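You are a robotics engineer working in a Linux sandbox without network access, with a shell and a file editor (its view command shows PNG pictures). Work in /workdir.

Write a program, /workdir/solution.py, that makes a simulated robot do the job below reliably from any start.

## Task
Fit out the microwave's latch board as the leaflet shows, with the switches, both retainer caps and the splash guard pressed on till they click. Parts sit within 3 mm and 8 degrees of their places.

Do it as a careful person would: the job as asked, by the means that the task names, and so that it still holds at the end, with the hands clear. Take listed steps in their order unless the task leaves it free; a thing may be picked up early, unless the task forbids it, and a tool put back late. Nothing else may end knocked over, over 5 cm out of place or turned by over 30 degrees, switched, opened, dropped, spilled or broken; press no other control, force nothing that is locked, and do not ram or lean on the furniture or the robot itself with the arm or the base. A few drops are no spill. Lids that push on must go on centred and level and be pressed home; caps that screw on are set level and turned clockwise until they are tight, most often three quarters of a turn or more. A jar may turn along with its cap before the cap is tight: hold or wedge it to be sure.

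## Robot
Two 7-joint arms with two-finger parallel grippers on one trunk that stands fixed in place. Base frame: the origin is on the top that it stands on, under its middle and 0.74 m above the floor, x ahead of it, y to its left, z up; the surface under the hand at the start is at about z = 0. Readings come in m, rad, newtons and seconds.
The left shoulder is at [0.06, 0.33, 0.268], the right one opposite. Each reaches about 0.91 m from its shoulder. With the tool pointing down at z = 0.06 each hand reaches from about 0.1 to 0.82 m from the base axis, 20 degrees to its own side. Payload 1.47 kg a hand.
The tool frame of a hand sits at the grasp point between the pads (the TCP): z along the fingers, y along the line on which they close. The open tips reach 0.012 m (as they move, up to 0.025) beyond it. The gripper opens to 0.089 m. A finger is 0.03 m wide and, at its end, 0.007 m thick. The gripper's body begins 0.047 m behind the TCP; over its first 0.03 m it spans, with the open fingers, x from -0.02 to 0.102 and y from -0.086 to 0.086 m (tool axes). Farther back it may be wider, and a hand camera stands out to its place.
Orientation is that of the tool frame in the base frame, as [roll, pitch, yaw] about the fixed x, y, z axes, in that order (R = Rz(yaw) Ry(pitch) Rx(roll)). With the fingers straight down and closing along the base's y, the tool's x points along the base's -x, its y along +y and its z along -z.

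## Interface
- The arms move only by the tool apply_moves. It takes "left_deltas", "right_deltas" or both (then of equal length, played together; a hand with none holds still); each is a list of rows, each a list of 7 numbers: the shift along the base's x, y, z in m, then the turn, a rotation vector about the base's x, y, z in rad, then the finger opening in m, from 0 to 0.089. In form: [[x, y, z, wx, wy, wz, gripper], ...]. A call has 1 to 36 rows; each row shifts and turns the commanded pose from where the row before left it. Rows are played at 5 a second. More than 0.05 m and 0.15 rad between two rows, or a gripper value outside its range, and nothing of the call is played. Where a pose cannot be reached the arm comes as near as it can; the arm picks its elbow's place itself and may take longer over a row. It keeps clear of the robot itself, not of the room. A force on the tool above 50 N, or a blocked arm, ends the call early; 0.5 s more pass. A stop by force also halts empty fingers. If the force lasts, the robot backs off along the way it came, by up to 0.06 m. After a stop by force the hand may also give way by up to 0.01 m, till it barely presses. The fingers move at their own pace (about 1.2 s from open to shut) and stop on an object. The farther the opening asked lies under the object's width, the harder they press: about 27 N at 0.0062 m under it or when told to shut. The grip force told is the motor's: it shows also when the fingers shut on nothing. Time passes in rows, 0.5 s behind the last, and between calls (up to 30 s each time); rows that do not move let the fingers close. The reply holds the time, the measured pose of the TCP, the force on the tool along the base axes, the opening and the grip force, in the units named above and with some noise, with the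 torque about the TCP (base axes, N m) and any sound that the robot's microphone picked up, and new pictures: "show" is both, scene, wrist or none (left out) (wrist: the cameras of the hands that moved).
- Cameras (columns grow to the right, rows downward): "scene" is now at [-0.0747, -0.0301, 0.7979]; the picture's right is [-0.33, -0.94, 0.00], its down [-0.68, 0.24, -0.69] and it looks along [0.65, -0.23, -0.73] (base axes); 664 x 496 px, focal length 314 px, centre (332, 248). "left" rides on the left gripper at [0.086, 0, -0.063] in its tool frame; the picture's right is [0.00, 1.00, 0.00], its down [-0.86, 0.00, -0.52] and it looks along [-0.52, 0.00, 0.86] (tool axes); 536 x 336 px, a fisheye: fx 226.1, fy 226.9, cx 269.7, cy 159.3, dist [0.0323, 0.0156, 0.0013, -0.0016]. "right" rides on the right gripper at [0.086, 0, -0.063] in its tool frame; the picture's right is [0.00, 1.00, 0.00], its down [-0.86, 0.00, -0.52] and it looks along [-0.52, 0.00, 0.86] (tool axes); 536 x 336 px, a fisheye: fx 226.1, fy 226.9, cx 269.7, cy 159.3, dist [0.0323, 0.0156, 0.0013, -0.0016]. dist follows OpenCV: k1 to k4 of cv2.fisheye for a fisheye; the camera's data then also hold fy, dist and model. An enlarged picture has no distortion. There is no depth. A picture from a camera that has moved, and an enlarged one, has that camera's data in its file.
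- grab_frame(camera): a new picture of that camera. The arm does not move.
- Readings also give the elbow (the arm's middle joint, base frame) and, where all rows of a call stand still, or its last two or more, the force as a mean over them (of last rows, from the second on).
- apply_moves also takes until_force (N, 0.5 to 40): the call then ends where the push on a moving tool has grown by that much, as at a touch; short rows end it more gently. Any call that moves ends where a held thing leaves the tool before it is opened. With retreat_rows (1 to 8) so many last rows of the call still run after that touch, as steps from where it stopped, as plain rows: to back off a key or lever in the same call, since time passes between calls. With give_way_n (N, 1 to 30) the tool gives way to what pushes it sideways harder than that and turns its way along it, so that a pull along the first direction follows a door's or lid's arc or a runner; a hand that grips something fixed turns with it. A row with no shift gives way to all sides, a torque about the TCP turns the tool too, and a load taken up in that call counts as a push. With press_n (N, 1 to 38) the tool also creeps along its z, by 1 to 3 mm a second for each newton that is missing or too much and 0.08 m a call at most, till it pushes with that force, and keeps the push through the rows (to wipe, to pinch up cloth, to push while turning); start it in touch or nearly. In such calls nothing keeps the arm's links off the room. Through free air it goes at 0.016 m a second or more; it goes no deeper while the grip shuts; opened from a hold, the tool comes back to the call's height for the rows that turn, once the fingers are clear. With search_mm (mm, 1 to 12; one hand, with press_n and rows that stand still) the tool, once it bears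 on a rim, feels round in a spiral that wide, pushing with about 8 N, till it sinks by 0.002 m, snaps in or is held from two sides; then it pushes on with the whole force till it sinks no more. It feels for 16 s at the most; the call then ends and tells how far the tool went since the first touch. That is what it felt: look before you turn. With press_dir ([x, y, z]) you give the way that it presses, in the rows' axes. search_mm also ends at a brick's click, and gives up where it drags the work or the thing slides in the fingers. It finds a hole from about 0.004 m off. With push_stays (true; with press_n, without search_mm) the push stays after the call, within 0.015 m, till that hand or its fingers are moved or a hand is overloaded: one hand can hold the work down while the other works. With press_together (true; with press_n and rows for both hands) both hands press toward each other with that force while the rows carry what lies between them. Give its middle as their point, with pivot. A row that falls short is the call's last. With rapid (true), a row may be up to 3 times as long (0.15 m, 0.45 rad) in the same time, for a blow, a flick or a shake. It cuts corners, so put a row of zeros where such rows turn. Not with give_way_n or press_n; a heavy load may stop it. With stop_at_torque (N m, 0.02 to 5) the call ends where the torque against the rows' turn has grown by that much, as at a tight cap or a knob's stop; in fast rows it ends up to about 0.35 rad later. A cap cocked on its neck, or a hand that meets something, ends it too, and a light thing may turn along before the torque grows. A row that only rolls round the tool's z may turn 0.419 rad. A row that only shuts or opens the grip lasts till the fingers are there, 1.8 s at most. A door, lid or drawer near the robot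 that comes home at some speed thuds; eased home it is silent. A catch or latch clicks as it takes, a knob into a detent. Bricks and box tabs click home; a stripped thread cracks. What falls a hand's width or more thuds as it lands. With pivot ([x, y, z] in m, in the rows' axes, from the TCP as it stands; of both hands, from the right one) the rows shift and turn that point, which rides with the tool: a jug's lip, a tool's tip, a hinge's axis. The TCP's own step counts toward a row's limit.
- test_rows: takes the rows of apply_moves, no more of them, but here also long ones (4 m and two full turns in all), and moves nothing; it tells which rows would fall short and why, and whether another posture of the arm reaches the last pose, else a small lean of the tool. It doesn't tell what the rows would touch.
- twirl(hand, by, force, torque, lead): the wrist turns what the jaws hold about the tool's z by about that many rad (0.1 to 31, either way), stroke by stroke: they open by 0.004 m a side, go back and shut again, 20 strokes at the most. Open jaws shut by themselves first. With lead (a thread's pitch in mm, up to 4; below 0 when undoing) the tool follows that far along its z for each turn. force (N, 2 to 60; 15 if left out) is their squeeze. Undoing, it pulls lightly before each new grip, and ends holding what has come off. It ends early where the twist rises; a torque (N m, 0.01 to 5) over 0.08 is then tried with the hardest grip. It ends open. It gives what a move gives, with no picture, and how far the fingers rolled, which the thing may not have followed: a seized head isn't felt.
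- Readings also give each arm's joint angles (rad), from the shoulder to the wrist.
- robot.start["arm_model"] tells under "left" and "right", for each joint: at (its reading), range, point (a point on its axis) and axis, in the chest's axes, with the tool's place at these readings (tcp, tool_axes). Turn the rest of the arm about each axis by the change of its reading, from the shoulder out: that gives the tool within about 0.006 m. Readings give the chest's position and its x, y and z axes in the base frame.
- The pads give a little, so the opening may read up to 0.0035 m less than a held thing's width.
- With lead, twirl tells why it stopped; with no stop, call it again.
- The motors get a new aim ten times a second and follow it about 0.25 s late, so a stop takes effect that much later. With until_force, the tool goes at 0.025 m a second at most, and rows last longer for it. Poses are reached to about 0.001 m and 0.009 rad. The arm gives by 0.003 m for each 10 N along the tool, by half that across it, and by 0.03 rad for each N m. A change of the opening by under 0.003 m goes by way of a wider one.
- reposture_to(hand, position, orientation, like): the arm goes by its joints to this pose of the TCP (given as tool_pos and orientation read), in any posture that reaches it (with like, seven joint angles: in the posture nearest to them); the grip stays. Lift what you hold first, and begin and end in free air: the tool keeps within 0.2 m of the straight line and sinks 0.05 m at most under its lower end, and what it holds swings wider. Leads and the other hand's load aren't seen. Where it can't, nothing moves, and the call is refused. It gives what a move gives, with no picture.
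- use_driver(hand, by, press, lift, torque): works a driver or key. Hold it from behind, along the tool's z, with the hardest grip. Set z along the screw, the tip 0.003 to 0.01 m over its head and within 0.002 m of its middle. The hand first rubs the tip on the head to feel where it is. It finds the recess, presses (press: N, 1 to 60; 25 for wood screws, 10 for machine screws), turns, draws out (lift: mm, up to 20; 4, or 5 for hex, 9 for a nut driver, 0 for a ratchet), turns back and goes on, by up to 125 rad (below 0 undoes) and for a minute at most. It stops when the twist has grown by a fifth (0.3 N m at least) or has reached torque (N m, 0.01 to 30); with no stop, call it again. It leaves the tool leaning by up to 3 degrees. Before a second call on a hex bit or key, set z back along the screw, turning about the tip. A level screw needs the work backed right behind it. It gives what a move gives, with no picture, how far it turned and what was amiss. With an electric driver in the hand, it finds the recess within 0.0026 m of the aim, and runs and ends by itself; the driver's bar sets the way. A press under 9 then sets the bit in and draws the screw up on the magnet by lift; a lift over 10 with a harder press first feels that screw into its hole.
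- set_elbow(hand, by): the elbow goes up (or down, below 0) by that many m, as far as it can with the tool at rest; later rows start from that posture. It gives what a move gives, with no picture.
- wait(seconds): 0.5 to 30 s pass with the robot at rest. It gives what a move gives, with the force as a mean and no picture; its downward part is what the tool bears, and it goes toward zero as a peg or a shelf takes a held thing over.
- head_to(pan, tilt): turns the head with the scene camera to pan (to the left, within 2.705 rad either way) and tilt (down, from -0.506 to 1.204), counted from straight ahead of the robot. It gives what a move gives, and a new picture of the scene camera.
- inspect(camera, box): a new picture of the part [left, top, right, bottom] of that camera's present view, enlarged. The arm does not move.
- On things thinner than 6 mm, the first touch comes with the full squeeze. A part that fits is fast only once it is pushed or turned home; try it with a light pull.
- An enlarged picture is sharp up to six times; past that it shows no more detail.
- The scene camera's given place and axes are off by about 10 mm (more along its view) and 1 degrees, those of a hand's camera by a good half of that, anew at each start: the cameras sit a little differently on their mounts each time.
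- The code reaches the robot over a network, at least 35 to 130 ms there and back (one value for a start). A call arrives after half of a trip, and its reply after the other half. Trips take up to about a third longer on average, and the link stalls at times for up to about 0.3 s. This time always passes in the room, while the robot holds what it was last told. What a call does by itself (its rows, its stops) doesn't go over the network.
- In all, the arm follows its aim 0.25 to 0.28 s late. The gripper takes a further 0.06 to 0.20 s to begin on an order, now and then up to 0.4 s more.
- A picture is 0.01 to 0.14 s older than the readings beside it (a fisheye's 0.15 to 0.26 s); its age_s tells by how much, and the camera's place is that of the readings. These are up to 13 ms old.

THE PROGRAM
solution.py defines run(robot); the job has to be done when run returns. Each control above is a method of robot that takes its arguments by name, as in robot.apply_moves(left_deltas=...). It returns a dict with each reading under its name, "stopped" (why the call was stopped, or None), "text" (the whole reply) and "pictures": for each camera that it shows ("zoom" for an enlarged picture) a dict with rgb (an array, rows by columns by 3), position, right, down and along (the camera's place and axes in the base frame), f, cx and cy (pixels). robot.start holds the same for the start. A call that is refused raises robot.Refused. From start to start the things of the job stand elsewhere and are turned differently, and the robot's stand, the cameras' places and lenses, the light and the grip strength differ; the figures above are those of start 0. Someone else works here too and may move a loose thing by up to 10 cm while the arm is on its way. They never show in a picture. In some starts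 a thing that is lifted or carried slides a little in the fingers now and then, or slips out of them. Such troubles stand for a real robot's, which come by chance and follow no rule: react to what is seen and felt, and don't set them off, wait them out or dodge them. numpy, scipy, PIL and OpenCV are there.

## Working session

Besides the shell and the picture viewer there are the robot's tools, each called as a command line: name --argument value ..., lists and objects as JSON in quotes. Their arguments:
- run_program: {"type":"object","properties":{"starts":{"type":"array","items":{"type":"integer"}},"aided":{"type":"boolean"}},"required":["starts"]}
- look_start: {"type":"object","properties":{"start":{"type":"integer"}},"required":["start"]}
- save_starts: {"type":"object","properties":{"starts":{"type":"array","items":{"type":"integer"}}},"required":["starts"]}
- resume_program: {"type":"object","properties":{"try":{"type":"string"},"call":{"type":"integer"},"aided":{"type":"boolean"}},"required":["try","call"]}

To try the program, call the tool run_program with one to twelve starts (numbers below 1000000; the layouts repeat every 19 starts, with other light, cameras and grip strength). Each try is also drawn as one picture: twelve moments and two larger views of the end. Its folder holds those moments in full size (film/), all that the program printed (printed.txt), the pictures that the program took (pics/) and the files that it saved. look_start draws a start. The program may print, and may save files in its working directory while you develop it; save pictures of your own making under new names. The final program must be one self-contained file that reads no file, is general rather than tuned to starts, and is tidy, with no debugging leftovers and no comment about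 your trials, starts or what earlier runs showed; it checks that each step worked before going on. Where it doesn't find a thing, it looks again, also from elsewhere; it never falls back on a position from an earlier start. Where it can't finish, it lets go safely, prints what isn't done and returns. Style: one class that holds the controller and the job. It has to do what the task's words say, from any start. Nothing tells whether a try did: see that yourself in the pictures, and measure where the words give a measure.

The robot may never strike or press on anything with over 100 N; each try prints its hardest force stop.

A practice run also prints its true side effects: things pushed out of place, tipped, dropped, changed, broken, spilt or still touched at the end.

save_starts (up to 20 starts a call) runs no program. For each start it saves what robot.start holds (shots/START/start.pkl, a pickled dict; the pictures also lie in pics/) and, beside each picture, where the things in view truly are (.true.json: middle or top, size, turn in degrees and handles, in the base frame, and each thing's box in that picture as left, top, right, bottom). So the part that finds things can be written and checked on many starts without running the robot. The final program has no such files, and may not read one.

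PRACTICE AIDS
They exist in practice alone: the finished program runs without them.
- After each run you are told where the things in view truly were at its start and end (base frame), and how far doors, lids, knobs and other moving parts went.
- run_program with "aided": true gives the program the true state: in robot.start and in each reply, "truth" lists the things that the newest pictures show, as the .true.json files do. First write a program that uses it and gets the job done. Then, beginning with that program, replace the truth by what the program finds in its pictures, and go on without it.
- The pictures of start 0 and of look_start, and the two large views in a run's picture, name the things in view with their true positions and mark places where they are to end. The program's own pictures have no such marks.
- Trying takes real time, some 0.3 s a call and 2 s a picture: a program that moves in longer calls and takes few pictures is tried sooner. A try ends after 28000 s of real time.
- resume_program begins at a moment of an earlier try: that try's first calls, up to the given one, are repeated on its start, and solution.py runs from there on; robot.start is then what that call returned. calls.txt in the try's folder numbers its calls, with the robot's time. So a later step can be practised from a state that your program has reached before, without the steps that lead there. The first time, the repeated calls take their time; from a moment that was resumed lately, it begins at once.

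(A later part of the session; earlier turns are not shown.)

```bash
cd /workdir && sed -n 420,900p solution.py
```

```text
    if view.tool is None:
        return np.zeros(len(points), bool)
    into_tool = inverse(view.tool)
    hand = finger_shape(view.opening, view.opening) + HAND_BODY[:1]
    return hidden(hand, apply(into_tool, points), apply(into_tool, view.camera[:3, 3]))


def level_grid(frame, lo, hi, step):
    """A grid of base points in the xy plane of a frame; rows run along its x, columns along its y."""
    x, y = np.meshgrid(*(np.arange(a, b + step / 2, step) for a, b in zip(lo, hi)), indexing="ij")
    return apply(frame, np.stack([x, y, 0 * x], -1))


def normal_steps(view, points, tangents):
    """The pixels of points on edges, and the unit steps across those edges in the picture."""
    pixels = project(view, points)
    along = unit(project(view, points + 0.1 * MM * tangents) - pixels)
    return pixels, along[..., ::-1] * [1, -1]


def edge_contrast(view, points, tangents, step=1.0):
    """How much the colour changes across the edges at these points."""
    pixels, across = normal_steps(view, points, tangents)
    change = sample(view.image, pixels + step * across) - sample(view.image, pixels - step * across)
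    return np.linalg.norm(change, axis=-1) * in_picture(view, pixels)


def match_edges(thing, where, view, reach):
    """For each visible edge sample of a model, the nearest strong edge within reach pixels."""
    edges = visible_edges(thing, apply(inverse(where), view.camera[:3, 3]))
    points = apply(where, edges.place)
    pixels, across = normal_steps(view, points, edges.tangent @ where[:3, :3].T)
    keep = in_picture(view, pixels, reach + 3) & ~behind_hand(view, points)
    pixels, across = pixels[keep], across[keep]
    offsets = np.arange(-reach - 1.5, reach + 1.6, 0.5)
    line = pixels[:, None] + offsets[:, None] * across[:, None]
    along = across[:, None, ::-1] * [1, -1]
    profile = sum(sample(view.image, line + k * along) for k in (-1.5, 0, 1.5)) / 3
    slope = np.linalg.norm(profile[:, 2:] - profile[:, :-2], axis=2)
    left, middle, right = slope[:, :-2], slope[:, 1:-1], slope[:, 2:]
    offsets = offsets[2:-2]
    merit = middle * ((middle >= right) & (middle > left)) * np.exp(-(offsets / reach) ** 2)
    best = np.arange(len(pixels)), merit.argmax(1)
    curve = np.minimum(left[best] - 2 * middle[best] + right[best], -1e-6)
    found = merit[best] > 0
    miss = offsets[best[1]] + 0.25 * (left[best] - right[best]) / curve * found
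    return Record(place=edges.place[keep], across=across, hit=pixels + miss[:, None] * across,
                  miss=miss, strength=middle[best] * found)


def edge_misses(view, where, match):
    return ((project(view, apply(where, match.place)) - match.hit) * match.across).sum(1)


def robust_step(misses, state, trust, spread, scale, rounds=3):
    """Refines a state so that misses(state) is small; spread is each entry's prior deviation."""
    prior = np.diag(3 / np.asarray(spread, float) ** 2)
    start, first = state, misses(state)
    slopes = np.stack([(misses(state + 1e-6 * e) - first) / 1e-6 for e in np.eye(len(state))], 1)
    for _ in range(rounds):
        miss = first + slopes @ (state - start)
        weight = trust / (1 + (miss / scale) ** 2)
        state = state - np.linalg.solve(slopes.T @ (slopes * weight[:, None]) + prior,
                                        slopes.T @ (weight * miss) + prior @ state)
    return state


def fit_edges(thing, where, views, reaches, spread, about=None):
    """Moves a model's pose till its edges lie on those of the pictures.

    The reaches are lengths on the thing. The pose shifts and turns along the axes of the frame about.
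    """
    about = where if about is None else about
    rest = inverse(about) @ where
    state = np.zeros(6)
    for reach in reaches:
        where = about @ twist(state) @ rest
        sizes = [reach * v.focal / np.linalg.norm(where[:3, 3] - v.camera[:3, 3]) + 1 for v in views]
        matches = [match_edges(thing, where, v, size) for v, size in zip(views, sizes)]
        trust = np.concatenate([np.minimum(m.strength / 8, 1) ** 2 for m in matches])

        def misses(s):
            return np.concatenate([edge_misses(v, about @ twist(s) @ rest, m) for v, m in zip(views, matches)])

        state = robust_step(misses, state, trust, spread, max(0.6, np.mean(sizes) / 4))
    return about @ twist(state) @ rest


# ---------------------------------------------------------------- finding the board and the stand

def match_board(view, around, reach, yaws, step, margin):
    """The board's likeliest level pose near a point, and how well the picture fits it (1 at best)."""
    outline = FIXTURE[0].hi[:2] + margin
    flat = level_grid(pose(), -outline, outline, step)
    template = np.zeros(flat.shape, np.float32) + (120, 125, 120)
    for shape, colour in ((JOB_BOARD, (75, 105, 135)), (FIXTURE, (60, 62, 70)), (PLATE, (220, 210, 190))):
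        template[((flat >= shape[0].lo) & (flat <= shape[0].hi))[..., :2].all(-1)] = colour
    template = cv2.GaussianBlur(template.astype(np.float32), (0, 0), 1)
    best = (-1, None)
    for yaw in yaws:
        points = level_grid(pose(around, yaw * EZ), -outline - reach, outline + reach, step)
        image = sample(view.image, project(view, points))
        _, score, _, (column, row) = cv2.minMaxLoc(cv2.matchTemplate(image, template, cv2.TM_CCOEFF_NORMED))
        if score > best[0]:
            corner = pose(points[row, column], yaw * EZ)
            best = (score, corner @ pose([*outline, 0]))
    return best


def match_board_closely(view, board):
    """Where the board seems to be in a hand camera's view, whose height may be off too."""
    yaws = np.arctan2(board[1, 0], board[0, 0]) + np.arange(-4, 4.1, 1.6) * DEG
    return max((match_board(view, board[:3, 3] + lift * EZ, 0.05, yaws, 1.5 * MM, 0.006)
                for lift in np.arange(-24, 25, 4) * MM), key=lambda found: found[0])


def stand_lines():
    """Points and tangents along the edges of the stand that show from above and behind."""
    points, tangents = [], []
    side, top, back = STAND_HALF_WIDTH * EY, np.array([-STAND_LEAN, 0, STAND_HEIGHT]), -STAND_DEPTH * EX
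    lines = [(-side, side), (top - side, top + side), (back - side, back + side)]
    lines += [(s, s + end) for s in (side, -side) for end in (top, back)]
    for a, b in lines:
        points.append(np.linspace(a, b, 18)[1:-1])
        tangents.append(np.tile(unit(b - a), (16, 1)))
    return np.vstack(points), np.vstack(tangents)


def match_stand(view, board):
    """The leaflet stand's likeliest pose behind the board, and the share of its edges that show."""
    points, tangents = stand_lines()
    lo, hi, steps = np.array([-0.2, -0.3, -0.15]), np.array([-0.05, 0.3, 0.15]), np.array([6 * MM, 8 * MM, 0.025])
    for width in (2.0, 1.0):
        trials = grid(lo / steps, hi / steps, 1) * steps
        scores = np.zeros(len(trials))
        for yaw in np.unique(trials[:, 2]):
            these = trials[:, 2] == yaw
            turned = board @ pose(-PLATE_HEIGHT * EZ, yaw * EZ)
            moved = apply(turned, points) + ((trials[these] * [1, 1, 0]) @ board[:3, :3].T)[:, None]
            contrast = edge_contrast(view, moved, tangents @ turned[:3, :3].T, width)
            scores[these] = np.minimum(contrast / 40, 1).mean(1)
        best = trials[scores.argmax()]
        lo, hi, steps = best - 1.5 * steps, best + 1.5 * steps, steps / 3
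    return scores.max(), board @ pose([best[0], best[1], -PLATE_HEIGHT], best[2] * EZ)


def match_work_place(view):
    """The fit and pose of the board, and those of the stand, which tells the board's two sides apart."""
    score, rough = match_board(view, [0.45, 0, PLATE_HEIGHT], 0.45, np.arange(-180, 180, 6) * DEG, 5 * MM, 0.06)
    yaws = np.arctan2(rough[1, 0], rough[0, 0]) + np.arange(-5, 5.1, 0.5) * DEG
    boards = [match_board(view, rough[:3, 3], 0.02, yaws + flip, 2 * MM, 0.03)[1] for flip in (0, np.pi)]
    return max(((score, board, *match_stand(view, board)) for board in boards), key=lambda found: found[2])


def fit_mount(found, mount, board, board_is_free):
    """Fits a hand camera's mount, its focal length and the board's pose to (view, rough board pose) pairs.

    Each view's pose may also be off a little by itself, as the readings are.
    """
    views = [v for v, _ in found]
    focals = [v.focal for v in views]
    loose = [0.03, 0.03, 0.0004, 0.0005, 0.0005, 0.1] if board_is_free else [1e-4] * 6
    spread = [0.008] * 3 + [0.015] * 3 + loose + [0.002] + ([0.2 * MM] * 3 + [0.001] * 3) * len(views)

    def place(state):
        for k, view in enumerate(views):
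            view.camera = view.tool @ twist(state[13 + 6 * k:]) @ mount @ twist(state)
            view.focal = focals[k] * (1 + state[12])
        return board @ twist(state[6:])

    marks = grid(PLATE[0].lo * [1, 1, 0], PLATE[0].hi, 0.04)
    seen = [project(v, apply(where, marks)) for v, where in found]

    def mark_misses(state):
        where = place(state)
        return np.concatenate([(project(v, apply(where, marks)) - s).ravel() for v, s in zip(views, seen)])

    state = np.zeros(len(spread))
    for _ in range(2):
        state = robust_step(mark_misses, state, 0.1, spread, 8)
    for reach in (12, 9, 7, 5, 3, 2, 2):
        matches = [match_edges(BOARD, place(state), v, reach) for v in views]

        def misses(state):
            where = place(state)
            return np.concatenate([edge_misses(v, where, m) for v, m in zip(views, matches)])

        trust = np.concatenate([np.minimum(m.strength / 20, 1) ** 2 for m in matches])
        state = robust_step(misses, state, trust / 4, spread, max(0.4, reach / 4))
    return mount @ twist(state), 1 + state[12], place(state), np.median(np.abs(misses(state)))


# ---------------------------------------------------------------- finding the parts

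JOB_BOARD_TINT, PLATE_TINT = (0.75, 0.875, 1.02), (1.6, 1.55, 1.5)
SHADES = np.float32([[1, 0, -1], [-0.5, 1, -0.5], [1 / 3, 1 / 3, 1 / 3]]).T


def tinted(view):
    """The view with its purple cast brought out, which tells the guard and the floor from the mat."""
    purple = view.image @ np.float32([2, -4, 2])
    return Record(**{**vars(view), "image": np.dstack([view.image, cv2.GaussianBlur(purple, (0, 0), 1)])})


def match_table_edge(views, board):
    """A frame on the table's far edge, with x pointing off the table."""
    line = np.linspace(-0.4 * EY, 0.4 * EY, 60)
    views = [tinted(v) for v in views]

    def contrast(frame):
        return np.median(np.max([edge_contrast(v, apply(frame, line), frame[:3, 1], 2.5) for v in views], 0))

    return max((board @ pose([x, 0, -PLATE_HEIGHT], yaw * EZ)
                for x, yaw in product(np.arange(0.175, 0.4, 0.003), np.arange(-0.06, 0.061, 0.01))), key=contrast)


def colour_masks(view, place, covers=()):
    """Where each of the parts' colours shows in a view, and where such a colour could not be told.

    The colours are taken relative to the mat's. Covers are (shape, pose) pairs to be disregarded.
    """
    size = view.image.shape[1::-1]
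    pixels = (grid((0, 0), np.array(size) // 4 - 1, 1) + 0.5) * size / (np.array(size) // 4) - 0.5
    floor, eye = on_level(view, pixels, 0), view.camera[:3, 3]

    def behind(shape, frame):
        return hidden(shape, apply(inverse(frame), floor), apply(inverse(frame), eye))

    def full(flags):
        coarse = flags.reshape(size[0] // 4, size[1] // 4).T.astype(np.uint8)
        return cv2.resize(cv2.dilate(coarse, np.ones((3, 3))), size, interpolation=cv2.INTER_NEAREST) > 0

    sight = floor + (eye - floor) * np.minimum(np.arange(0, STAND_HEIGHT, 0.02) / eye[2], 1)[:, None, None]
    blind = behind_hand(view, floor) | (stand_distance(apply(inverse(place.stand), sight)).min(0) < 0.008)
    for shape, frame in covers:
        blind |= behind(shape, frame)
    plate, fixture = behind(PLATE, place.board), behind(FIXTURE, place.board)
    dull = blind | (fixture & ~plate) | (apply(inverse(place.table_edge), floor)[:, 0] > -2 * MM)
    shades = np.log(cv2.GaussianBlur(view.image, (0, 0), 1) + 3) @ SHADES
    tints = np.where(plate[:, None], PLATE_TINT, np.where(behind(JOB_BOARD, place.board)[:, None], JOB_BOARD_TINT, 1))
    mat = np.median((sample(shades, pixels) - np.log(tints) @ SHADES)[~dull | dull.all()], 0)
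    warmth, greenness, light = np.moveaxis(shades - mat, -1, 0)
    neutral = (np.abs(warmth) < 0.2) & (np.abs(greenness) < 0.1)
    purple = neutral & (cv2.blur(greenness, (3, 3)) < -0.016)
    dark = (purple & (light < -0.1)) | (neutral & (light < -0.6)) | ((light < -0.85) & (warmth < 0.2))
    blind, dull = full(blind), full(dull)
    tests = dict(red=((greenness < -0.17) & (warmth > 0.1), blind),
                 green=((greenness > 0.22) & (warmth < 0.25), blind),
                 yellow=((greenness > 0.17) & (warmth > 0.6), blind),
                 blue=((warmth < -0.5) & (light > -1.5), blind),
                 black=(dark, dull), grey=(purple, dull))
    return {name: (shows & ~unknown, unknown) for name, (shows, unknown) in tests.items()}


def blobs(mask, thinnest, gap=3):
    """The outlines of a mask's patches, with small gaps closed and without what is thinner than so many pixels."""
    mask = mask.astype(np.uint8)
    for operation, size in ((cv2.MORPH_CLOSE, gap), (cv2.MORPH_OPEN, thinnest)):
        mask = cv2.morphologyEx(mask, operation, cv2.getStructuringElement(cv2.MORPH_ELLIPSE, (int(size) | 1,) * 2))
    return [c[:, 0].astype(np.float32) for c in cv2.findContours(mask, cv2.RETR_EXTERNAL, cv2.CHAIN_APPROX_NONE)[0]]


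def sightings(view, place, covers=()):
    """The patches in a view that may be parts, with their colours, places, areas and outlines."""
    masks, found = colour_masks(view, place, covers), []
    pixel = MM * view.focal / np.linalg.norm(place.board[:3, 3] - view.camera[:3, 3])
    for colour, (mask, _) in masks.items():
        thinnest, least, most = dict(grey=(12, 2200, 9000), black=(6, 60, 1500)).get(colour, (3, 90, 2500))
        for pixels in blobs(mask, thinnest * pixel, 4 * pixel):
            level = next((z for z in (PLATE_HEIGHT, JOB_BOARD_HEIGHT)
                          if ground_room(place.board, on_level(view, pixels.mean(0), z - MM)) < 0), 0)
            outline = on_level(view, pixels, level + (0.014 if colour == "grey" else 0.006))
            flat = (outline[:, :2] / MM).astype(np.float32)
            area, (middle, sides, turn) = cv2.contourArea(flat), cv2.minAreaRect(flat)
            if least < area < most and (100 < max(sides) < 230) == (colour == "grey"):
                found.append(Record(colour=colour, spot=np.r_[np.array(middle) * MM, outline[0, 2]],
                                    area=area * MM ** 2, outline=outline, name=None, where=None, doubtful=False,
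                                    across=turn * DEG + (sides[0] > sides[1]) * np.pi / 2))
    return found


def merge_sightings(found):
    """One sighting for each patch; dark patches on the guard or on a coloured part are doubtful."""
    def depth_in(patch, spot):
        return cv2.pointPolygonTest(cv2.convexHull(patch.outline[:, :2].astype(np.float32)), spot[:2], True)

    kept = []
    for new in sorted(found, key=lambda f: (f.colour == "black", -f.area)):
        on = [old.colour for old in kept if depth_in(old, new.spot) > -2 * MM]
        new.doubtful = new.colour == "black" and bool(on)
        if new.colour not in on:
            kept.append(new)
    return kept


def touching_planes(view, outline, unknown):
    """The outward normals and offsets of planes through the eye that touch an outline."""
    hull = cv2.approxPolyDP(cv2.convexHull(outline), 1.5, True)[:, 0]
    sides = np.roll(hull, -1, 0) - hull
    sides = sides[np.argsort(-np.linalg.norm(sides, axis=1))[:6]]
    ways = np.vstack([[heading(a)[:2] for a in np.arange(12) * 30 * DEG], unit(sides[:, ::-1] * [1, -1])])
    touch = outline[(outline @ ways.T).argmax(0)]
    sure = in_picture(view, touch, 2) & (sample(unknown.astype(np.float32), touch + 3 * ways) == 0)
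    normals = unit(np.cross(rays(view, touch + ways[:, ::-1] * [-1, 1]), rays(view, touch)))[sure]
    return np.column_stack([normals, normals @ view.camera[:3, 3]])


def fit_hull(hull, planes, around):
    """Poses in which a convex hull touches the planes, the best first."""
    middle, size = (hull.max(0) + hull.min(0)) / 2, np.linalg.norm(np.ptp(hull, axis=0))
    hull, normals, offsets = hull - middle, planes[:, :3], planes[:, 3]
    turns = Rotation.random(500, random_state=1)
    places = around + np.random.default_rng(1).normal(0, 4 * MM, (len(turns), 3))
    for scale, kept in zip(np.geomspace(size / 5, 0.7 * MM, 12), np.linspace(500, 150, 12).astype(int)):
        corner = hull @ turns.as_matrix().transpose(0, 2, 1)
        corner = np.take_along_axis(corner, (normals @ corner.transpose(0, 2, 1)).argmax(2)[..., None], 1)
        miss = offsets - ((corner + places[:, None]) * normals).sum(2)
        slopes = np.concatenate([np.broadcast_to(normals, corner.shape), np.cross(corner, normals)], 2)
        weighted = slopes.transpose(0, 2, 1) / (1 + (miss / scale) ** 2)[:, None]
        damping = np.diag([0.1] * 3 + [(2 * scale) ** 2] * 3)
        step = np.linalg.solve(weighted @ slopes + damping, weighted @ miss[..., None])[..., 0]
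        order = np.argsort(np.log1p((miss / scale) ** 2).sum(1))[:kept]
        places, turns = (places + step[:, :3])[order], (Rotation.from_rotvec(step[:, 3:]) * turns)[order]
    return [pose(p, turn) @ pose(-middle) for p, turn in zip(places, turns.as_matrix())]


def edge_support(thing, where, views):
    """The share of a model's visible edge samples that lie on edges of the pictures."""
    shares = []
    for view in views:
        pixel = 0.5 * MM * view.focal / np.linalg.norm(where[:3, 3] - view.camera[:3, 3])
        match = match_edges(thing, where, view, pixel + 2)
        shares.append(np.minimum(match.strength / 5, 1) * np.exp(-(match.miss / (0.6 * pixel + 0.7)) ** 2))
    shares = np.concatenate(shares)
    return shares.sum() / (len(shares) + 30)


def ground_room(board, points):
    """How far points are from the table, the job board and the latch board."""
    return np.minimum(points[..., 2], distance(JOB_BOARD + FIXTURE[:1] + PLATE, apply(inverse(board), points)))


def silhouette(kind, where, view):
    """The pixels that a part's coloured body covers."""
    covered = np.zeros(view.image.shape[:2], np.uint8)
    for points in kind.lumps:
        pixels = np.clip(project(view, apply(where, points)), -4000, 4000).round().astype(np.int32)
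        cv2.fillConvexPoly(covered, cv2.convexHull(pixels), 1)
    return covered > 0


def apart(kind, a, b):
    """How far apart the corners of a part are in two poses; a round part's spin does not count."""
    marks = kind.model.corners * ([0, 0, 1] if kind.round else 1)
    return np.linalg.norm(apply(a, marks) - apply(b, marks), axis=1).max()


def patches_of(kind, views, place, around, covers=()):
    """In each view, the patch of a part's colour that is nearest to a point."""
    patches = []
    for view in views:
        mask, unknown = colour_masks(view, place, covers)[kind.colour]
        pixel = view.focal / np.linalg.norm(around - view.camera[:3, 3])
        outlines = [c for c in blobs(mask, kind.thinnest * pixel)
                    if cv2.contourArea(c) > 0.15 * kind.area * pixel ** 2]
        if outlines:
            outline = min(outlines, key=lambda c: np.linalg.norm(c.mean(0) - project(view, around)))
            inside = cv2.fillPoly(np.zeros(mask.shape, np.uint8), [outline.astype(np.int32)], 1) > 0
            patches.append(Record(view=view, outline=outline, inside=inside, unknown=unknown))
    return patches


def patch_overlap(kind, where, patches):
    """How well a part's silhouettes cover the patches (1 at best)."""
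    pairs = [(silhouette(kind, where, p.view) & ~p.unknown, p.inside) for p in patches]
    return sum(np.count_nonzero(a & b) / np.count_nonzero(a | b) for a, b in pairs) / max(len(pairs), 1)


def sharpened(kind, views):
    return [tinted(v) for v in views] if kind.colour == "grey" else views


def set_on_ground(kind, where, board):
    """A pose that is nearly level, or nearly on the ground, is taken to be so."""
    centre = pose(apply(where, kind.middle[:3, 3]))
    level = centre @ pose(turn=swing(where[:3, 2], EZ * np.sign(where[2, 2]))) @ inverse(centre) @ where
    for guess in (level, where):
        room = ground_room(board, apply(guess, kind.model.corners)).min()
        change = apply(guess, kind.hull) - apply(where, kind.hull)
        if max(np.abs(change).max(), abs(room)) < 1.6 * MM:
            return shifted(guess, -room * EZ)
    return where


def search_pose(kind, views, place, around, covers=(), hints=()):
    """The pose of a part near a point, how well it fits the views (1 at best), and its lead over other poses."""
    patches = patches_of(kind, views, place, around, covers)
    planes = [touching_planes(p.view, p.outline, p.unknown) for p in patches]
    if len(planes) < 2 or sum(map(len, planes)) < 16:
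        return None, 0, 0
    views = sharpened(kind, views)

    def overlap(where):
        return patch_overlap(kind, where, patches)

    def merit(where):
        sunk = -ground_room(place.board, apply(where, kind.model.corners)).min()
        return (2 * edge_support(kind.model, where, views) + overlap(where)) / 3 - 20 * max(0, sunk - 2 * MM)

    def refined(guesses, reaches):
        fits = [fit_edges(kind.model, g, views, np.array(reaches) * MM, [3 * MM] * 3 + [0.2] * 3, g @ kind.middle)
                for g in guesses]
        return sorted(((merit(where), where) for where in fits), key=lambda fit: -fit[0])

    def distinct(poses, count):
        kept = []
        for where in poses:
            if len(kept) < count and all(apart(kind, where @ f, k) > 3 * MM for k in kept for f in kind.alike):
                kept.append(where)
        return kept

    guesses = sorted(distinct(fit_hull(kind.hull, np.vstack(planes), around), 20), key=overlap, reverse=True)
    centre, length = apply(guesses[0], kind.middle[:3, 3]), guesses[0][:3, 1]
    across = unit(np.cross(length, EZ))
    level = pose(centre, np.array([across, length, np.cross(across, length)]).T)
    rolled = [level @ pose(turn=end * EZ) @ pose(turn=roll * EY) @ inverse(kind.middle)
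              for end, roll in product((0, np.pi), np.arange(16) * np.pi / 8)]
    fits = refined(distinct([*hints, *guesses[:5], *rolled], 40), (3.5, 2.2))
    fits = refined(distinct([where for _, where in fits], 6), (2.0, 1.2))
    fits = refined([where @ flip for where in distinct([where for _, where in fits], 2) for flip in kind.flips],
                   (1.2, 0.7, 0.4))
    best, where = fits[0]
    rivals = [m for m, other in fits if all(apart(kind, other @ f, where) > 4 * MM for f in kind.same)]
    if kind.round and abs(where[2, 2]) < 0.99:
        across = unit(np.cross(where[:3, 2], EZ))
        where = pose(where[:3, 3], np.array([across, np.cross(where[:3, 2], across), where[:3, 2]]).T)
    return set_on_ground(kind, where, place.board), best, best - max(rivals, default=0)


# ---------------------------------------------------------------- the kinds of part and their grips

STEEPEST_LEAN = 62 * DEG


def pinch(centre, axis, width, weakness=0.0):
    """Two opposite faces of a part that the pads can hold."""
    return Record(centre=np.array(centre) * MM, axis=np.array(axis, float), width=width * MM, weakness=weakness)


def grip_on(place, approach, sideways=0.0, depth=0.0):
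    """The tool's pose in the part's frame, with the pinch so far off the pad's middle and behind its tip."""
    turn = np.array([np.cross(place.axis, approach), place.axis, approach]).T
    weakness = place.weakness + 0.1 * abs(sideways) / 0.012 + 0.2 * max(0, 1 - depth / 0.006)
    return Record(tool=pose(place.centre, turn) @ pose([-sideways, 0, depth - tip_reach(place.width)]),
                  width=place.width, weakness=weakness)


def both_ways(places):
    return [Record(**{**vars(p), "axis": sign * p.axis}) for p in places for sign in (1, -1)]


def kind_of(shape, colour, area, pinches, depth, snaps=True, flips=(), alike=0, same=0, is_round=False):
    """A kind of part. It is mounted by its first pinch (a round one by any level pinch), so deep behind the tips.

    Half turns about the flips' axes are easily mistaken: the first ones keep the outline alike, or all the same.
    """
    body = [s for s in solids(shape) if s.paint == "body"]
    hull = corners(body)
    size = np.linalg.norm(np.ptp(hull, axis=0))
    middle = pose((hull.max(0) + hull.min(0)) / 2)
    turns = [middle @ pose(turn=np.pi * axis) @ inverse(middle) for axis in (0 * EX, *flips)]
    inner = grid(hull.min(0), hull.max(0), MM)
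    mounting = [p for p in pinches if p.axis[2] == 0] if is_round else pinches[:1]
    return Record(
        model=model(shape, 0.7 * MM + size / 75), hull=hull, lumps=[corners([s]) for s in body],
        points=skin(shape, 1.5 * MM + size / 100), size=size, middle=middle, colour=colour, area=area * MM ** 2,
        thinnest=MM + size / 35, mass=inner[distance(shape, inner) <= 0].mean(0), round=is_round, snaps=snaps,
        flips=turns, alike=turns[:alike + 1], same=turns[:same + 1], pinches=both_ways(pinches),
        mounting=[grip_on(p, -EZ, 0, depth * MM) for p in both_ways(mounting)],
        bounds=[block(hull.min(0) - 2.5 * MM, hull.max(0) + 2.5 * MM)])
```

```bash
cd /workdir && sed -n 900,1330p solution.py
```

```text
SWITCH_PINCHES = [pinch((1, 2, 5.05), EX, 17.95), pinch((1, 7, 5.05), EX, 17.95), pinch((0, 4.4, 5.05), EY, 36.75),
                  pinch((0, 0, 5.05), EZ, 10.1), pinch((0, 8, 5.05), EZ, 10.1)]
SWITCH_PINCHES += [pinch((x, y, 5.05), EZ, 10.1, 0.5) for x, y in product((-6, 6), (-11, 0, 11))]
SWITCH_PINCHES += [pinch((1, 3.8, z), EX, 17.95, 0.5) for z in (3, 7.1)] + [pinch((0, -10, 5.05), EX, 15.9, 0.5)]
SHORT_PINCHES = [pinch((0, 0, 4.75), EX, 14.1), pinch((0, -11.6, 4.5), EY, 37.35), pinch((0, 0, 4.75), EZ, 9.5),
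                 pinch((-5.45, -26.1, 4.25), EX, 18.9), pinch((0, -25, 4.25), EZ, 8.5),
                 pinch((-10, -26.1, 4.25), EY, 6.2, 0.5), pinch((0, -15, 4.25), EX, 8, 0.5)]
SHORT_PINCHES += [pinch((0, 0, z), EX, 14.1, 0.5) for z in (2, 7.5)]
LONG_PINCHES = [pinch((0, 0, 4.75), EX, 14.1), pinch((0, 0, 4.25), EY, 74), pinch((0, 0, 4.75), EZ, 9.5)]
LONG_PINCHES += [p for y in (-33, 33) for p in (pinch((-5.4, y, 4.25), EX, 18.8), pinch((0, y, 4.25), EZ, 8.5, 0.7))]
CAP_PINCHES = [pinch((0, 0, 5.5), heading(a * DEG), 14.8) for a in range(0, 180, 20)]
CAP_PINCHES += [pinch((0, 0, 5.75), EZ, 11.5)]
GUARD_PINCHES = [pinch((-0.4, 0, 21), EX, 6.6), pinch((0, 0, 13.65), EX, 27.2), pinch((9, 0, 13.65), EZ, 2.7),
                 pinch((-12.8, 0, 5), EX, 1.6), pinch((-0.4, 0, 21), EY, 50),
                 pinch((0, 0, 7.65), unit(np.array([27.2, 0, 14.7])), 30.9, 0.6)]
GUARD_PINCHES += [pinch((-0.55, y, 4), EY, 11.1, 0.7) for y in (-36, 36)]
KINDS = {colour: kind_of(SWITCH, colour, 500, SWITCH_PINCHES, 3.0, flips=(EX, EY, EZ), alike=3)
         for colour in ("black", "red", "blue")}
KINDS.update(yellow=kind_of(SHORT_LEVER, "yellow", 450, SHORT_PINCHES, 2.7, snaps=False),
             green=kind_of(LONG_LEVER, "green", 1000, LONG_PINCHES, 2.7, snaps=False, flips=(EX,), alike=1, same=1),
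             cap=kind_of(CAP, "black", 210, CAP_PINCHES, 3.0, flips=(EX,), alike=1, is_round=True),
             guard=kind_of(GUARD, "grey", 5500, GUARD_PINCHES, 4.0, flips=(EZ,)))

# The leaflet's steps: each part and the place of its frame on the latch board, in millimetres.
STEPS = [(name, (-15.1, y - 4.0, 0)) for name, y in zip(("black", "red", "blue"), STATIONS)]
STEPS += [(name, (14, y, 0)) for name, y in zip(("yellow", "green"), LEVER_POSTS)]
STEPS += [("cap", (14, y, 10.7)) for y in LEVER_POSTS] + [("guard", (-17.15, 0, 0))]
NAMES = dict(black="black switch", red="red switch", blue="blue switch", yellow="yellow lever",
             green="green lever", cap="retainer cap", guard="splash guard")


@lru_cache
def all_grips(name):
    grips = []
    for place, turn in product(KINDS[name].pinches, np.arange(0, 360, 10) * DEG):
        approach = pose(turn=turn * place.axis)[:3, :3] @ (EY if place.axis[2] else EZ)
        grips += [grip_on(place, approach, sideways * MM, depth * MM)
                  for sideways, depth in product((0, -7, 7, -12.5, 12.5), (2.5, 4.5, 7))]
    return grips


def grip_fits(kind, grip):
    """Whether the hand touches nothing of the part but the pinched faces."""
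    points = apply(inverse(grip.tool), kind.points)
    hand = finger_shape(grip.width, grip.width + 6 * MM) + HAND_BODY[:1]
    beside = np.abs(points[:, 1]) > grip.width / 2 + 0.3 * MM
    return (distance(hand, points[beside]) > 1.6 * MM).all() and (distance(HAND_BODY, points) > 0.01).all()


@lru_cache
def hand_corners(opening_mm):
    return corners(HAND_BODY + finger_shape(opening_mm * MM - 0.006, opening_mm * MM))


@lru_cache
def hand_cover(width, gap):
    """The hand's shape and points on it, with the fingers sweeping a gap on either side of a part."""
    shape = finger_shape(width, width + 2 * gap) + HAND_BODY
    return Record(shape=shape, points=np.vstack([skin(shape[:4], 3.5 * MM), skin(shape[4:], 0.02)]))


@lru_cache
def toppling(name):
    """The directions in a part that point down when it stands on an edge or a face.

    With each comes the direction that points down once it has toppled, and the worst tilt that may be left.
    """
    points = KINDS[name].model.corners - KINDS[name].mass
    hull, downs = ConvexHull(points), [-EZ]
    normals = hull.equations[:, :3]
    arcs = [np.linspace(a, b, int(angle(a, b) / 0.06) + 2)
            for a, near in zip(normals, hull.neighbors) for b in normals[near]]
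    for down in sorted(unit(np.vstack(arcs)), key=lambda way: (points @ way).max()):
        if (np.array(downs) @ down).max() < np.cos(3 * DEG):
            downs.append(down)
    downs = np.array(downs)
    heights, near = (downs @ points.T).max(1), downs @ downs.T > np.cos(11 * DEG)
    lower = np.where(near, heights, np.inf).argmin(1)
    for _ in range(6):
        lower = lower[lower]
    tilts = np.where(near, np.arccos(np.clip(-downs[lower, 2], -1, 1)), 0).max(1)
    gentle = heights - heights[lower] < 0.012
    return downs[gentle], downs[lower][gentle], tilts[gentle]


def turning_plans(name, where):
    """Pairs of a grip and the part's downward direction at release, those that right it best first."""
    kind, (downs, rests, tilts) = KINDS[name], toppling(name)
    reach = (downs @ kind.model.corners.T).max(1)
    fall = np.arccos(np.clip((downs * rests).sum(1), -1, 1))
    stays = (rests @ where[2, :3] < -np.cos(15 * DEG)) & (tilts > 20 * DEG)
    plans = []
    for grip in all_grips(name):
        lean = np.arccos(np.clip(-where[2, :3] @ grip.tool[:3, 2], -1, 1))
        hand = apply(grip.tool, hand_corners(round(grip.width / MM) + 6)) if lean < STEEPEST_LEAN else None
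        if hand is not None and apply(where, hand)[:, 2].min() > MM:
            leans = np.arccos(np.clip(downs @ grip.tool[:3, 2], -1, 1))
            costs = (tilts + 0.7 * fall ** 2 + 0.25 * (leans ** 2 + lean ** 2) + grip.weakness
                     + 0.5 * np.abs(downs @ grip.tool[:3, 1]) + stays)
            costs[(leans > STEEPEST_LEAN) | ((downs @ hand.T).max(1) > reach - 0.8 * MM)] = np.inf
            best = costs.argmin()
            if np.isfinite(costs[best]):
                plans.append(Record(cost=costs[best], grip=grip, down=downs[best]))
    return sorted(plans, key=lambda plan: plan.cost)


# ---------------------------------------------------------------- the controller and the job

HANDS = ("left", "right")
TRAVEL_HEIGHT = 0.11
CLUTTER_HEIGHT = 0.058
SAFE_GAP = 0.010
WALL_GAP = 0.005
# The balls that stand for an arm are some 10 mm too large. It keeps the widest of these gaps that leaves a way.
ARM_GAPS = (SAFE_GAP, 0.001, -0.008)


def fail(reason):
    raise RuntimeError(reason)


class LatchBoardJob:
    """Drives both arms and the cameras through the steps of the leaflet."""

    def __init__(self, robot):
        self.robot = robot
        self.readings = robot.start
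        self.hands = HANDS
        self.done = self.clicks = self.troubles = 0
        self.board = self.stand = self.table_edge = self.scene = None
        self.parts, self.false_spots, self.laid_spots = [], [], []
        self.failed_poses, self.refused_sweeps = [], []
        self.scene_fix = np.eye(4)
        chest = pose(robot.start["chest position"], np.array(robot.start["chest axes"]).T)
        self.arms = {}
        for hand in HANDS:
            data = robot.start["arm_model"][hand]
            self.arms[hand] = Record(
                chest=chest, points=np.array(data["point"]), axes=unit(np.array(data["axis"])),
                zero=np.array(data["at"]), limits=np.array(data["range"]),
                tool=pose(data["tcp"], Rotation.from_matrix(np.array(data["tool_axes"]).T).as_matrix()),
                shoulder=apply(chest, np.array(data["point"][0])), side=1 if hand == "left" else -1,
                lens=robot.start["pictures"][hand], mount=CAMERA_MOUNT, zoom=1.0, opening=OPEN, load=None,
                blocked=[])

    # ------------------------------------------------------------ readings and moves

    def tool(self, hand):
        turn = Rotation.from_euler("xyz", self.readings[hand + "_orientation"])
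        return pose(self.readings[hand + "_tool_pos"], turn.as_matrix())

    def joints(self, hand):
        return np.array(self.readings[hand + "_joint angles"])

    def width(self, hand):
        return self.readings[hand + "_gripper_width"]

    def note(self, reply):
        self.readings = reply
        heard = str(reply.get("heard", ""))
        self.clicks += heard.count("snap") - heard.count("pop")
        return reply["stopped"]

    def play(self, hand, steps, opening=None, rest=0, **options):
        """Plays six-number steps and some rows of rest; returns why the arm stopped early, or None."""
        arm = self.arms[hand]
        arm.opening = arm.opening if opening is None else float(np.clip(opening, 0, OPEN))
        rows = [[*map(float, step), arm.opening] for step in [*steps, *np.zeros((rest, 6))]]
        for first in range(0, len(rows), 36):
            stopped = self.note(self.robot.apply_moves(**{hand + "_deltas": rows[first:first + 36]}, **options))
            if stopped:
                return stopped
        return None

    def move(self, hand, goal, stride=0.03, **options):
        """Moves the tool straight to a pose near by."""
        tool = self.tool(hand)
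        step = np.r_[goal[:3, 3] - tool[:3, 3], turn_between(tool, goal)]
        count = int(max(np.linalg.norm(step[:3]) / stride, np.linalg.norm(step[3:]) / 0.12)) + 1
        return self.play(hand, [step / count] * count, **options)

    def feel_to(self, hand, goal, force=3):
        """Moves slowly toward a pose till the tool touches something; returns how far it stays short."""
        for _ in range(4):
            start = self.tool(hand)[:3, 3]
            stopped = self.move(hand, goal, stride=3 * MM, until_force=force)
            if not stopped:
                return 0.0
            short = np.linalg.norm(goal[:3, 3] - self.tool(hand)[:3, 3])
            if short < 5 * MM or np.linalg.norm(self.tool(hand)[:3, 3] - start) < 1.5 * MM:
                break
        return short

    def azimuth(self, hand, position):
        ahead = position - self.arms[hand].shoulder
        return np.arctan2(ahead[1], ahead[0])

    def hand_points(self, hand, tool):
        arm = self.arms[hand]
        points = hand_skin(round(max(arm.opening, self.width(hand)) / MM / 4 + 0.5) * 4)
        if arm.load is not None:
            points = np.vstack([points, apply(arm.load.where, arm.load.kind.model.corners)])
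        return apply(tool, points)

    def stand_room(self, points):
        return stand_distance(apply(inverse(self.stand), points))

    def hand_room(self, hand, tool):
        return self.stand_room(self.hand_points(hand, tool)).min()

    def arm_rooms(self, hand, joints):
        """How far the arm is from the leaflet stand and the things on the table, and how far from the wall."""
        centres, radii = arm_balls(self.arms[hand], joints)
        ahead = np.minimum(self.stand_room(centres), centres[:, 2] - 0.03)
        behind = centres[:, 0] - (self.board[0, 3] - WALL_DISTANCE)
        return (ahead - radii).min(), (behind - radii).min()

    def posture(self, hand, goal, onward=()):
        """Joint angles for a pose from which rows can go on through further poses safely, or None.

        The elbow may end up swivelled out a little less than asked, so that is allowed for.
        """
        arm, azimuth = self.arms[hand], self.azimuth(hand, goal[:3, 3])
        spin = wrap(yaw_and_lean(goal)[0] - azimuth)
        joints = solve_arm(arm, [-arm.side * azimuth, 0.1, 0, 2.2, 0, 0.85, arm.side * spin], goal)
        swivel = np.array([1, 0, -1, 0, 0, 0, 0])
        best, most = None, SAFE_GAP
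        while joints is not None and most < 0.03 and joints[0] < 1.8:
            trail = [joints]
            for tool in onward:
                trail.append(None if trail[-1] is None else solve_arm(arm, trail[-1], tool))
            if trail[-1] is not None and all(np.abs(joints - q)[:4].max() > 0.25 for q in arm.blocked):
                ahead, behind = np.transpose([self.arm_rooms(hand, q) for q in (joints - 0.25 * swivel, *trail)])
                if ahead.min() > most and behind[1:].min() > WALL_GAP:
                    short = solve_arm(arm, joints - 0.1 * swivel, goal, first_free=1)
                    if short is None or self.arm_rooms(hand, short)[1] > WALL_GAP:
                        best, most = joints, ahead.min() + 3 * MM
            joints = solve_arm(arm, joints + 0.3 * swivel, goal, first_free=1)
        return best

    def sweep_is_clear(self, hand, start, end, arm_gap):
        """Whether the arm can go straight by its joints from one posture to another."""
        if any(np.abs(np.r_[start, end] - ends).max() < 0.1 for ends in self.refused_sweeps):
            return False
        way = np.linspace(start, end, int(np.abs(end - start).max() / 0.15) + 5)
        tools = [arm_frames(self.arms[hand], q)[2] for q in way]
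        track = np.array([tool[:3, 3] for tool in tools])
        stray = np.linalg.norm(track[:, None] - np.linspace(track[0], track[-1], 20), axis=2).min(1)
        if stray.max() > 0.18 or track[:, 2].min() < track[[0, -1], 2].min() - 0.04:
            return False
        rooms = np.array([[*self.arm_rooms(hand, q), self.hand_room(hand, tool),
                           self.hand_points(hand, tool)[:, 2].min() - CLUTTER_HEIGHT]
                          for q, tool in zip(way, tools)])
        return (rooms >= np.minimum([arm_gap, WALL_GAP, SAFE_GAP, 4 * MM], rooms[[0, -1]].min(0) - 2 * MM)).all()

    def stopovers(self, hand, goal, end):
        """Poses to go by, with their joint angles: upright ones, the nearest first, then the two ends raised."""
        here, front = self.tool(hand), apply(self.board, 0.08 * EX)
        a, b = here[:3, 3], goal[:3, 3]
        spins = [np.clip(wrap(yaw_and_lean(t)[0] - self.azimuth(hand, t[:3, 3])), -2.5, 2.5) for t in (goal, here)]
        spots = [(a + b) / 2, a, b, front]
        spots += [np.array([front[0], p[1], 0]) for p in spots[:3]]
        places = [np.array([p[0], p[1], z]) for p, z in product(spots, (0.16, 0.24, 0.33))]
        places.sort(key=lambda p: np.linalg.norm(p - a) + np.linalg.norm(p - b))
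        for place, spin in product(places, spins):
            stop = tool_pose(place, self.azimuth(hand, place) + spin)
            yield stop, self.posture(hand, stop)
        for lift, share in product((0.04, 0.08, 0.12), (1.0, 0.6)):
            for tool, joints in ((goal, end), (here, self.joints(hand))):
                yaw, lean = yaw_and_lean(tool)
                stop = tool_pose(tool[:3, 3] + lift * EZ, yaw, share * lean)
                like = solve_arm(self.arms[hand], joints, stop)
                if like is not None and min(self.arm_rooms(hand, like)) > SAFE_GAP:
                    yield stop, like

    def route(self, hand, goal, end, arm_gap):
        """The (pose, joint angles) stops on a safe way to a posture, or None."""
        def clear(a, b):
            return self.sweep_is_clear(hand, a, b, arm_gap)

        here = self.joints(hand)
        if clear(here, end):
            return [(goal, end)]
        reached, near_end = [(here, [])], []
        for stop, like in self.stopovers(hand, goal, end):
            if like is None or self.hand_room(hand, stop) < SAFE_GAP:
                continue
            way = next((way for q, way in reached if clear(q, like)), None)
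            to_end = clear(like, end)
            if way is None:
                near_end += [(stop, like)] * bool(to_end)
                continue
            way = way + [(stop, like)]
            last = [] if to_end else next(([s] for s in near_end if clear(like, s[1])), None)
            if last is not None:
                return way + last + [(goal, end)]
            reached.append((like, way))
        return None

    def rise(self, hand):
        """Lifts a hand that is down among the things straight up out of them."""
        lack = CLUTTER_HEIGHT - self.hand_points(hand, self.tool(hand))[:, 2].min()
        if lack > 3 * MM:
            stopped = self.move(hand, shifted(self.tool(hand), (lack + 5 * MM) * EZ), stride=0.012)
            if stopped:
                fail(f"the {hand} hand could not be lifted: {stopped}")

    def set_opening(self, hand, opening):
        """Moves the fingers and waits till they are there."""
        if abs(self.arms[hand].opening - min(opening, OPEN)) > 0.1 * MM:
            self.play(hand, [], opening, rest=2)

    def reposture(self, hand, goal, like):
        """Takes the arm by its joints to a pose; False if the robot refuses."""
        orientation = Rotation.from_matrix(goal[:3, :3]).as_euler("xyz")
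        try:
            stopped = self.note(self.robot.reposture_to(hand=hand, position=goal[:3, 3].tolist(),
                                                        orientation=orientation.tolist(), like=like.tolist()))
        except self.robot.Refused:
            self.refused_sweeps.append(np.r_[self.joints(hand), like])
            return False
        if stopped:
            if "blocked" in stopped:
                self.arms[hand].blocked.append(like)
            fail(f"the {hand} arm was stopped on its way: {stopped}")
        return True

    def reach(self, hand, goal, onward=()):
        """Takes the tool through free air to the goal; False if there is no safe way."""
        end = self.posture(hand, goal, onward)
        if end is None:
            return False
        self.rise(hand)
        self.refused_sweeps.clear()
        for _ in range(6):
            stops = next(filter(None, (self.route(hand, goal, end, gap) for gap in ARM_GAPS)), None)
            if stops is None or all(self.reposture(hand, *stop) for stop in stops):
                return stops is not None
        return False

    def travel(self, hand, goal, onward=()):
        if not self.reach(hand, goal, onward):
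            fail(f"the {hand} arm has no safe way")

    def park(self, hand):
        """Takes a hand out of the head camera's view and out of the other hand's way."""
        side = self.arms[hand].side
        place = np.array([0.38, 0.5 * side, 0.30])
        if np.linalg.norm(self.tool(hand)[:3, 3] - place) > 0.02:
            spin = np.clip(side * self.joints(hand)[6], -2.1, 2.1)
            self.travel(hand, tool_pose(place, self.azimuth(hand, place) + spin))

    # ------------------------------------------------------------ cameras

    def window(self, hand, tool, target, radius):
        """The box of the hand camera's picture that shows a ball, or None if the ball is out of view."""
        arm = self.arms[hand]
        local = apply(inverse(tool @ arm.mount), target)
        middle = fisheye_pixel(arm.lens, local)
        size = np.array(arm.lens["rgb"].shape[1::-1])
        half = np.clip(arm.lens["f"] * np.arctan(radius / np.linalg.norm(local)), 42, 0.45 * size[1])
        inside = np.clip(middle, half + 1, size - half - 1)
        if np.abs(inside - middle).max() > 0.35 * half:
            return None
        return [int(v) for v in (*(inside - half), *(inside + half))]

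    def look(self, hand, target, radius):
        """An enlarged picture of the hand's camera round a target."""
        self.note(self.robot.wait(seconds=0.5))
        arm, tool = self.arms[hand], self.tool(hand)
        window = self.window(hand, tool, target, radius) or fail("the target is out of the camera's view")
        picture = self.robot.inspect(camera=hand, box=window)["pictures"]["zoom"]
        view = view_of(picture, tool @ arm.mount, tool, self.width(hand))
        view.focal *= arm.zoom
        return view

    def viewpoints(self, hand, target, radius, wishes):
        """For each wish (shift, yaw, lean), goes to the nearest pose that can see the target."""
        self.set_opening(hand, OPEN)
        ahead = self.azimuth(hand, target)
        if self.arms[hand].side * self.joints(hand)[6] > 0:
            wishes = wishes[::-1]
        options = sorted(product((0, 0.04, 0.08, 0.13), np.arange(8) * 45 * DEG, (0, -0.4, 0.4, -0.8, 0.8)),
                         key=lambda o: o[0] + 0.08 * abs(o[2]))
        for shift, yaw, lean in wishes:
            tools = (tool_pose(target + shift + away * heading(ahead + toward), ahead + yaw + turned, lean)
                     for away, toward, turned in options if away or not toward)
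            fit = (tool for tool in tools if self.can_see(hand, tool, target, radius)
                   and self.hand_room(hand, tool) > SAFE_GAP and self.posture(hand, tool) is not None)
            if any(self.reach(hand, tool) for tool in islice(fit, 5)):
                yield self.look(hand, target, radius)

    def can_see(self, hand, tool, target, radius):
        view = Record(tool=tool, camera=tool @ self.arms[hand].mount, opening=OPEN)
        near = target + min(0.6 * radius, 0.025) * np.array([EX, -EX, EY, -EY, 0 * EZ])
        sight = np.linspace(target, view.camera[:3, 3], 12)
        return (self.window(hand, tool, target, radius) is not None and not behind_hand(view, near).any()
                and self.stand_room(sight).min() > 0)

    def scene_view(self, picture):
        return view_of(picture, self.scene_fix @ camera_of(picture))

    def find_board(self):
        """Finds the latch board and the leaflet stand with the head camera."""
        for pan in (self.readings["head pan, tilt"][0], 0.0, -0.5, 0.5):
            reply = self.robot.head_to(pan=float(pan), tilt=0.95)
            self.note(reply)
            self.scene = reply["pictures"]["scene"]
            score, board, shown, stand = match_work_place(self.scene_view(self.scene))
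            if score > 0.62 and shown > 0.5:
                self.board, self.stand = board, stand
                return
        fail("the board and its leaflet were not found")

    def calibrate(self, hand, lift):
        """Measures how the hand's camera is mounted and, with the first hand, where the board is."""
        self.free_way(hand)
        arm, first = self.arms[hand], hand == self.hands[0]
        ahead = heading(self.azimuth(hand, self.board[:3, 3]))
        left = np.cross(EZ, ahead)
        wishes = [(0.12 * EZ + 0.03 * left, -2.0, 0 * EZ), (0.11 * EZ - 0.06 * left, -0.7, 0.3 * ahead),
                  (0.13 * EZ + 0.03 * ahead, 0.0, 0 * EZ), (0.11 * EZ + 0.06 * left, 0.7, -0.3 * ahead),
                  (0.12 * EZ - 0.03 * left, 2.0, 0 * EZ)]
        wishes = [(shift + lift * EZ, yaw, lean) for shift, yaw, lean in (wishes if first else wishes[::2])]
        views = list(self.viewpoints(hand, self.board[:3, 3], 0.14, wishes))
        found = [(v, *match_board_closely(v, self.board)) for v in views]
        found = [(v, where) for v, score, where in found if score > 0.5]
        if len(found) < (3 if first else 2):
            fail(f"the {hand} camera does not see the board")
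```

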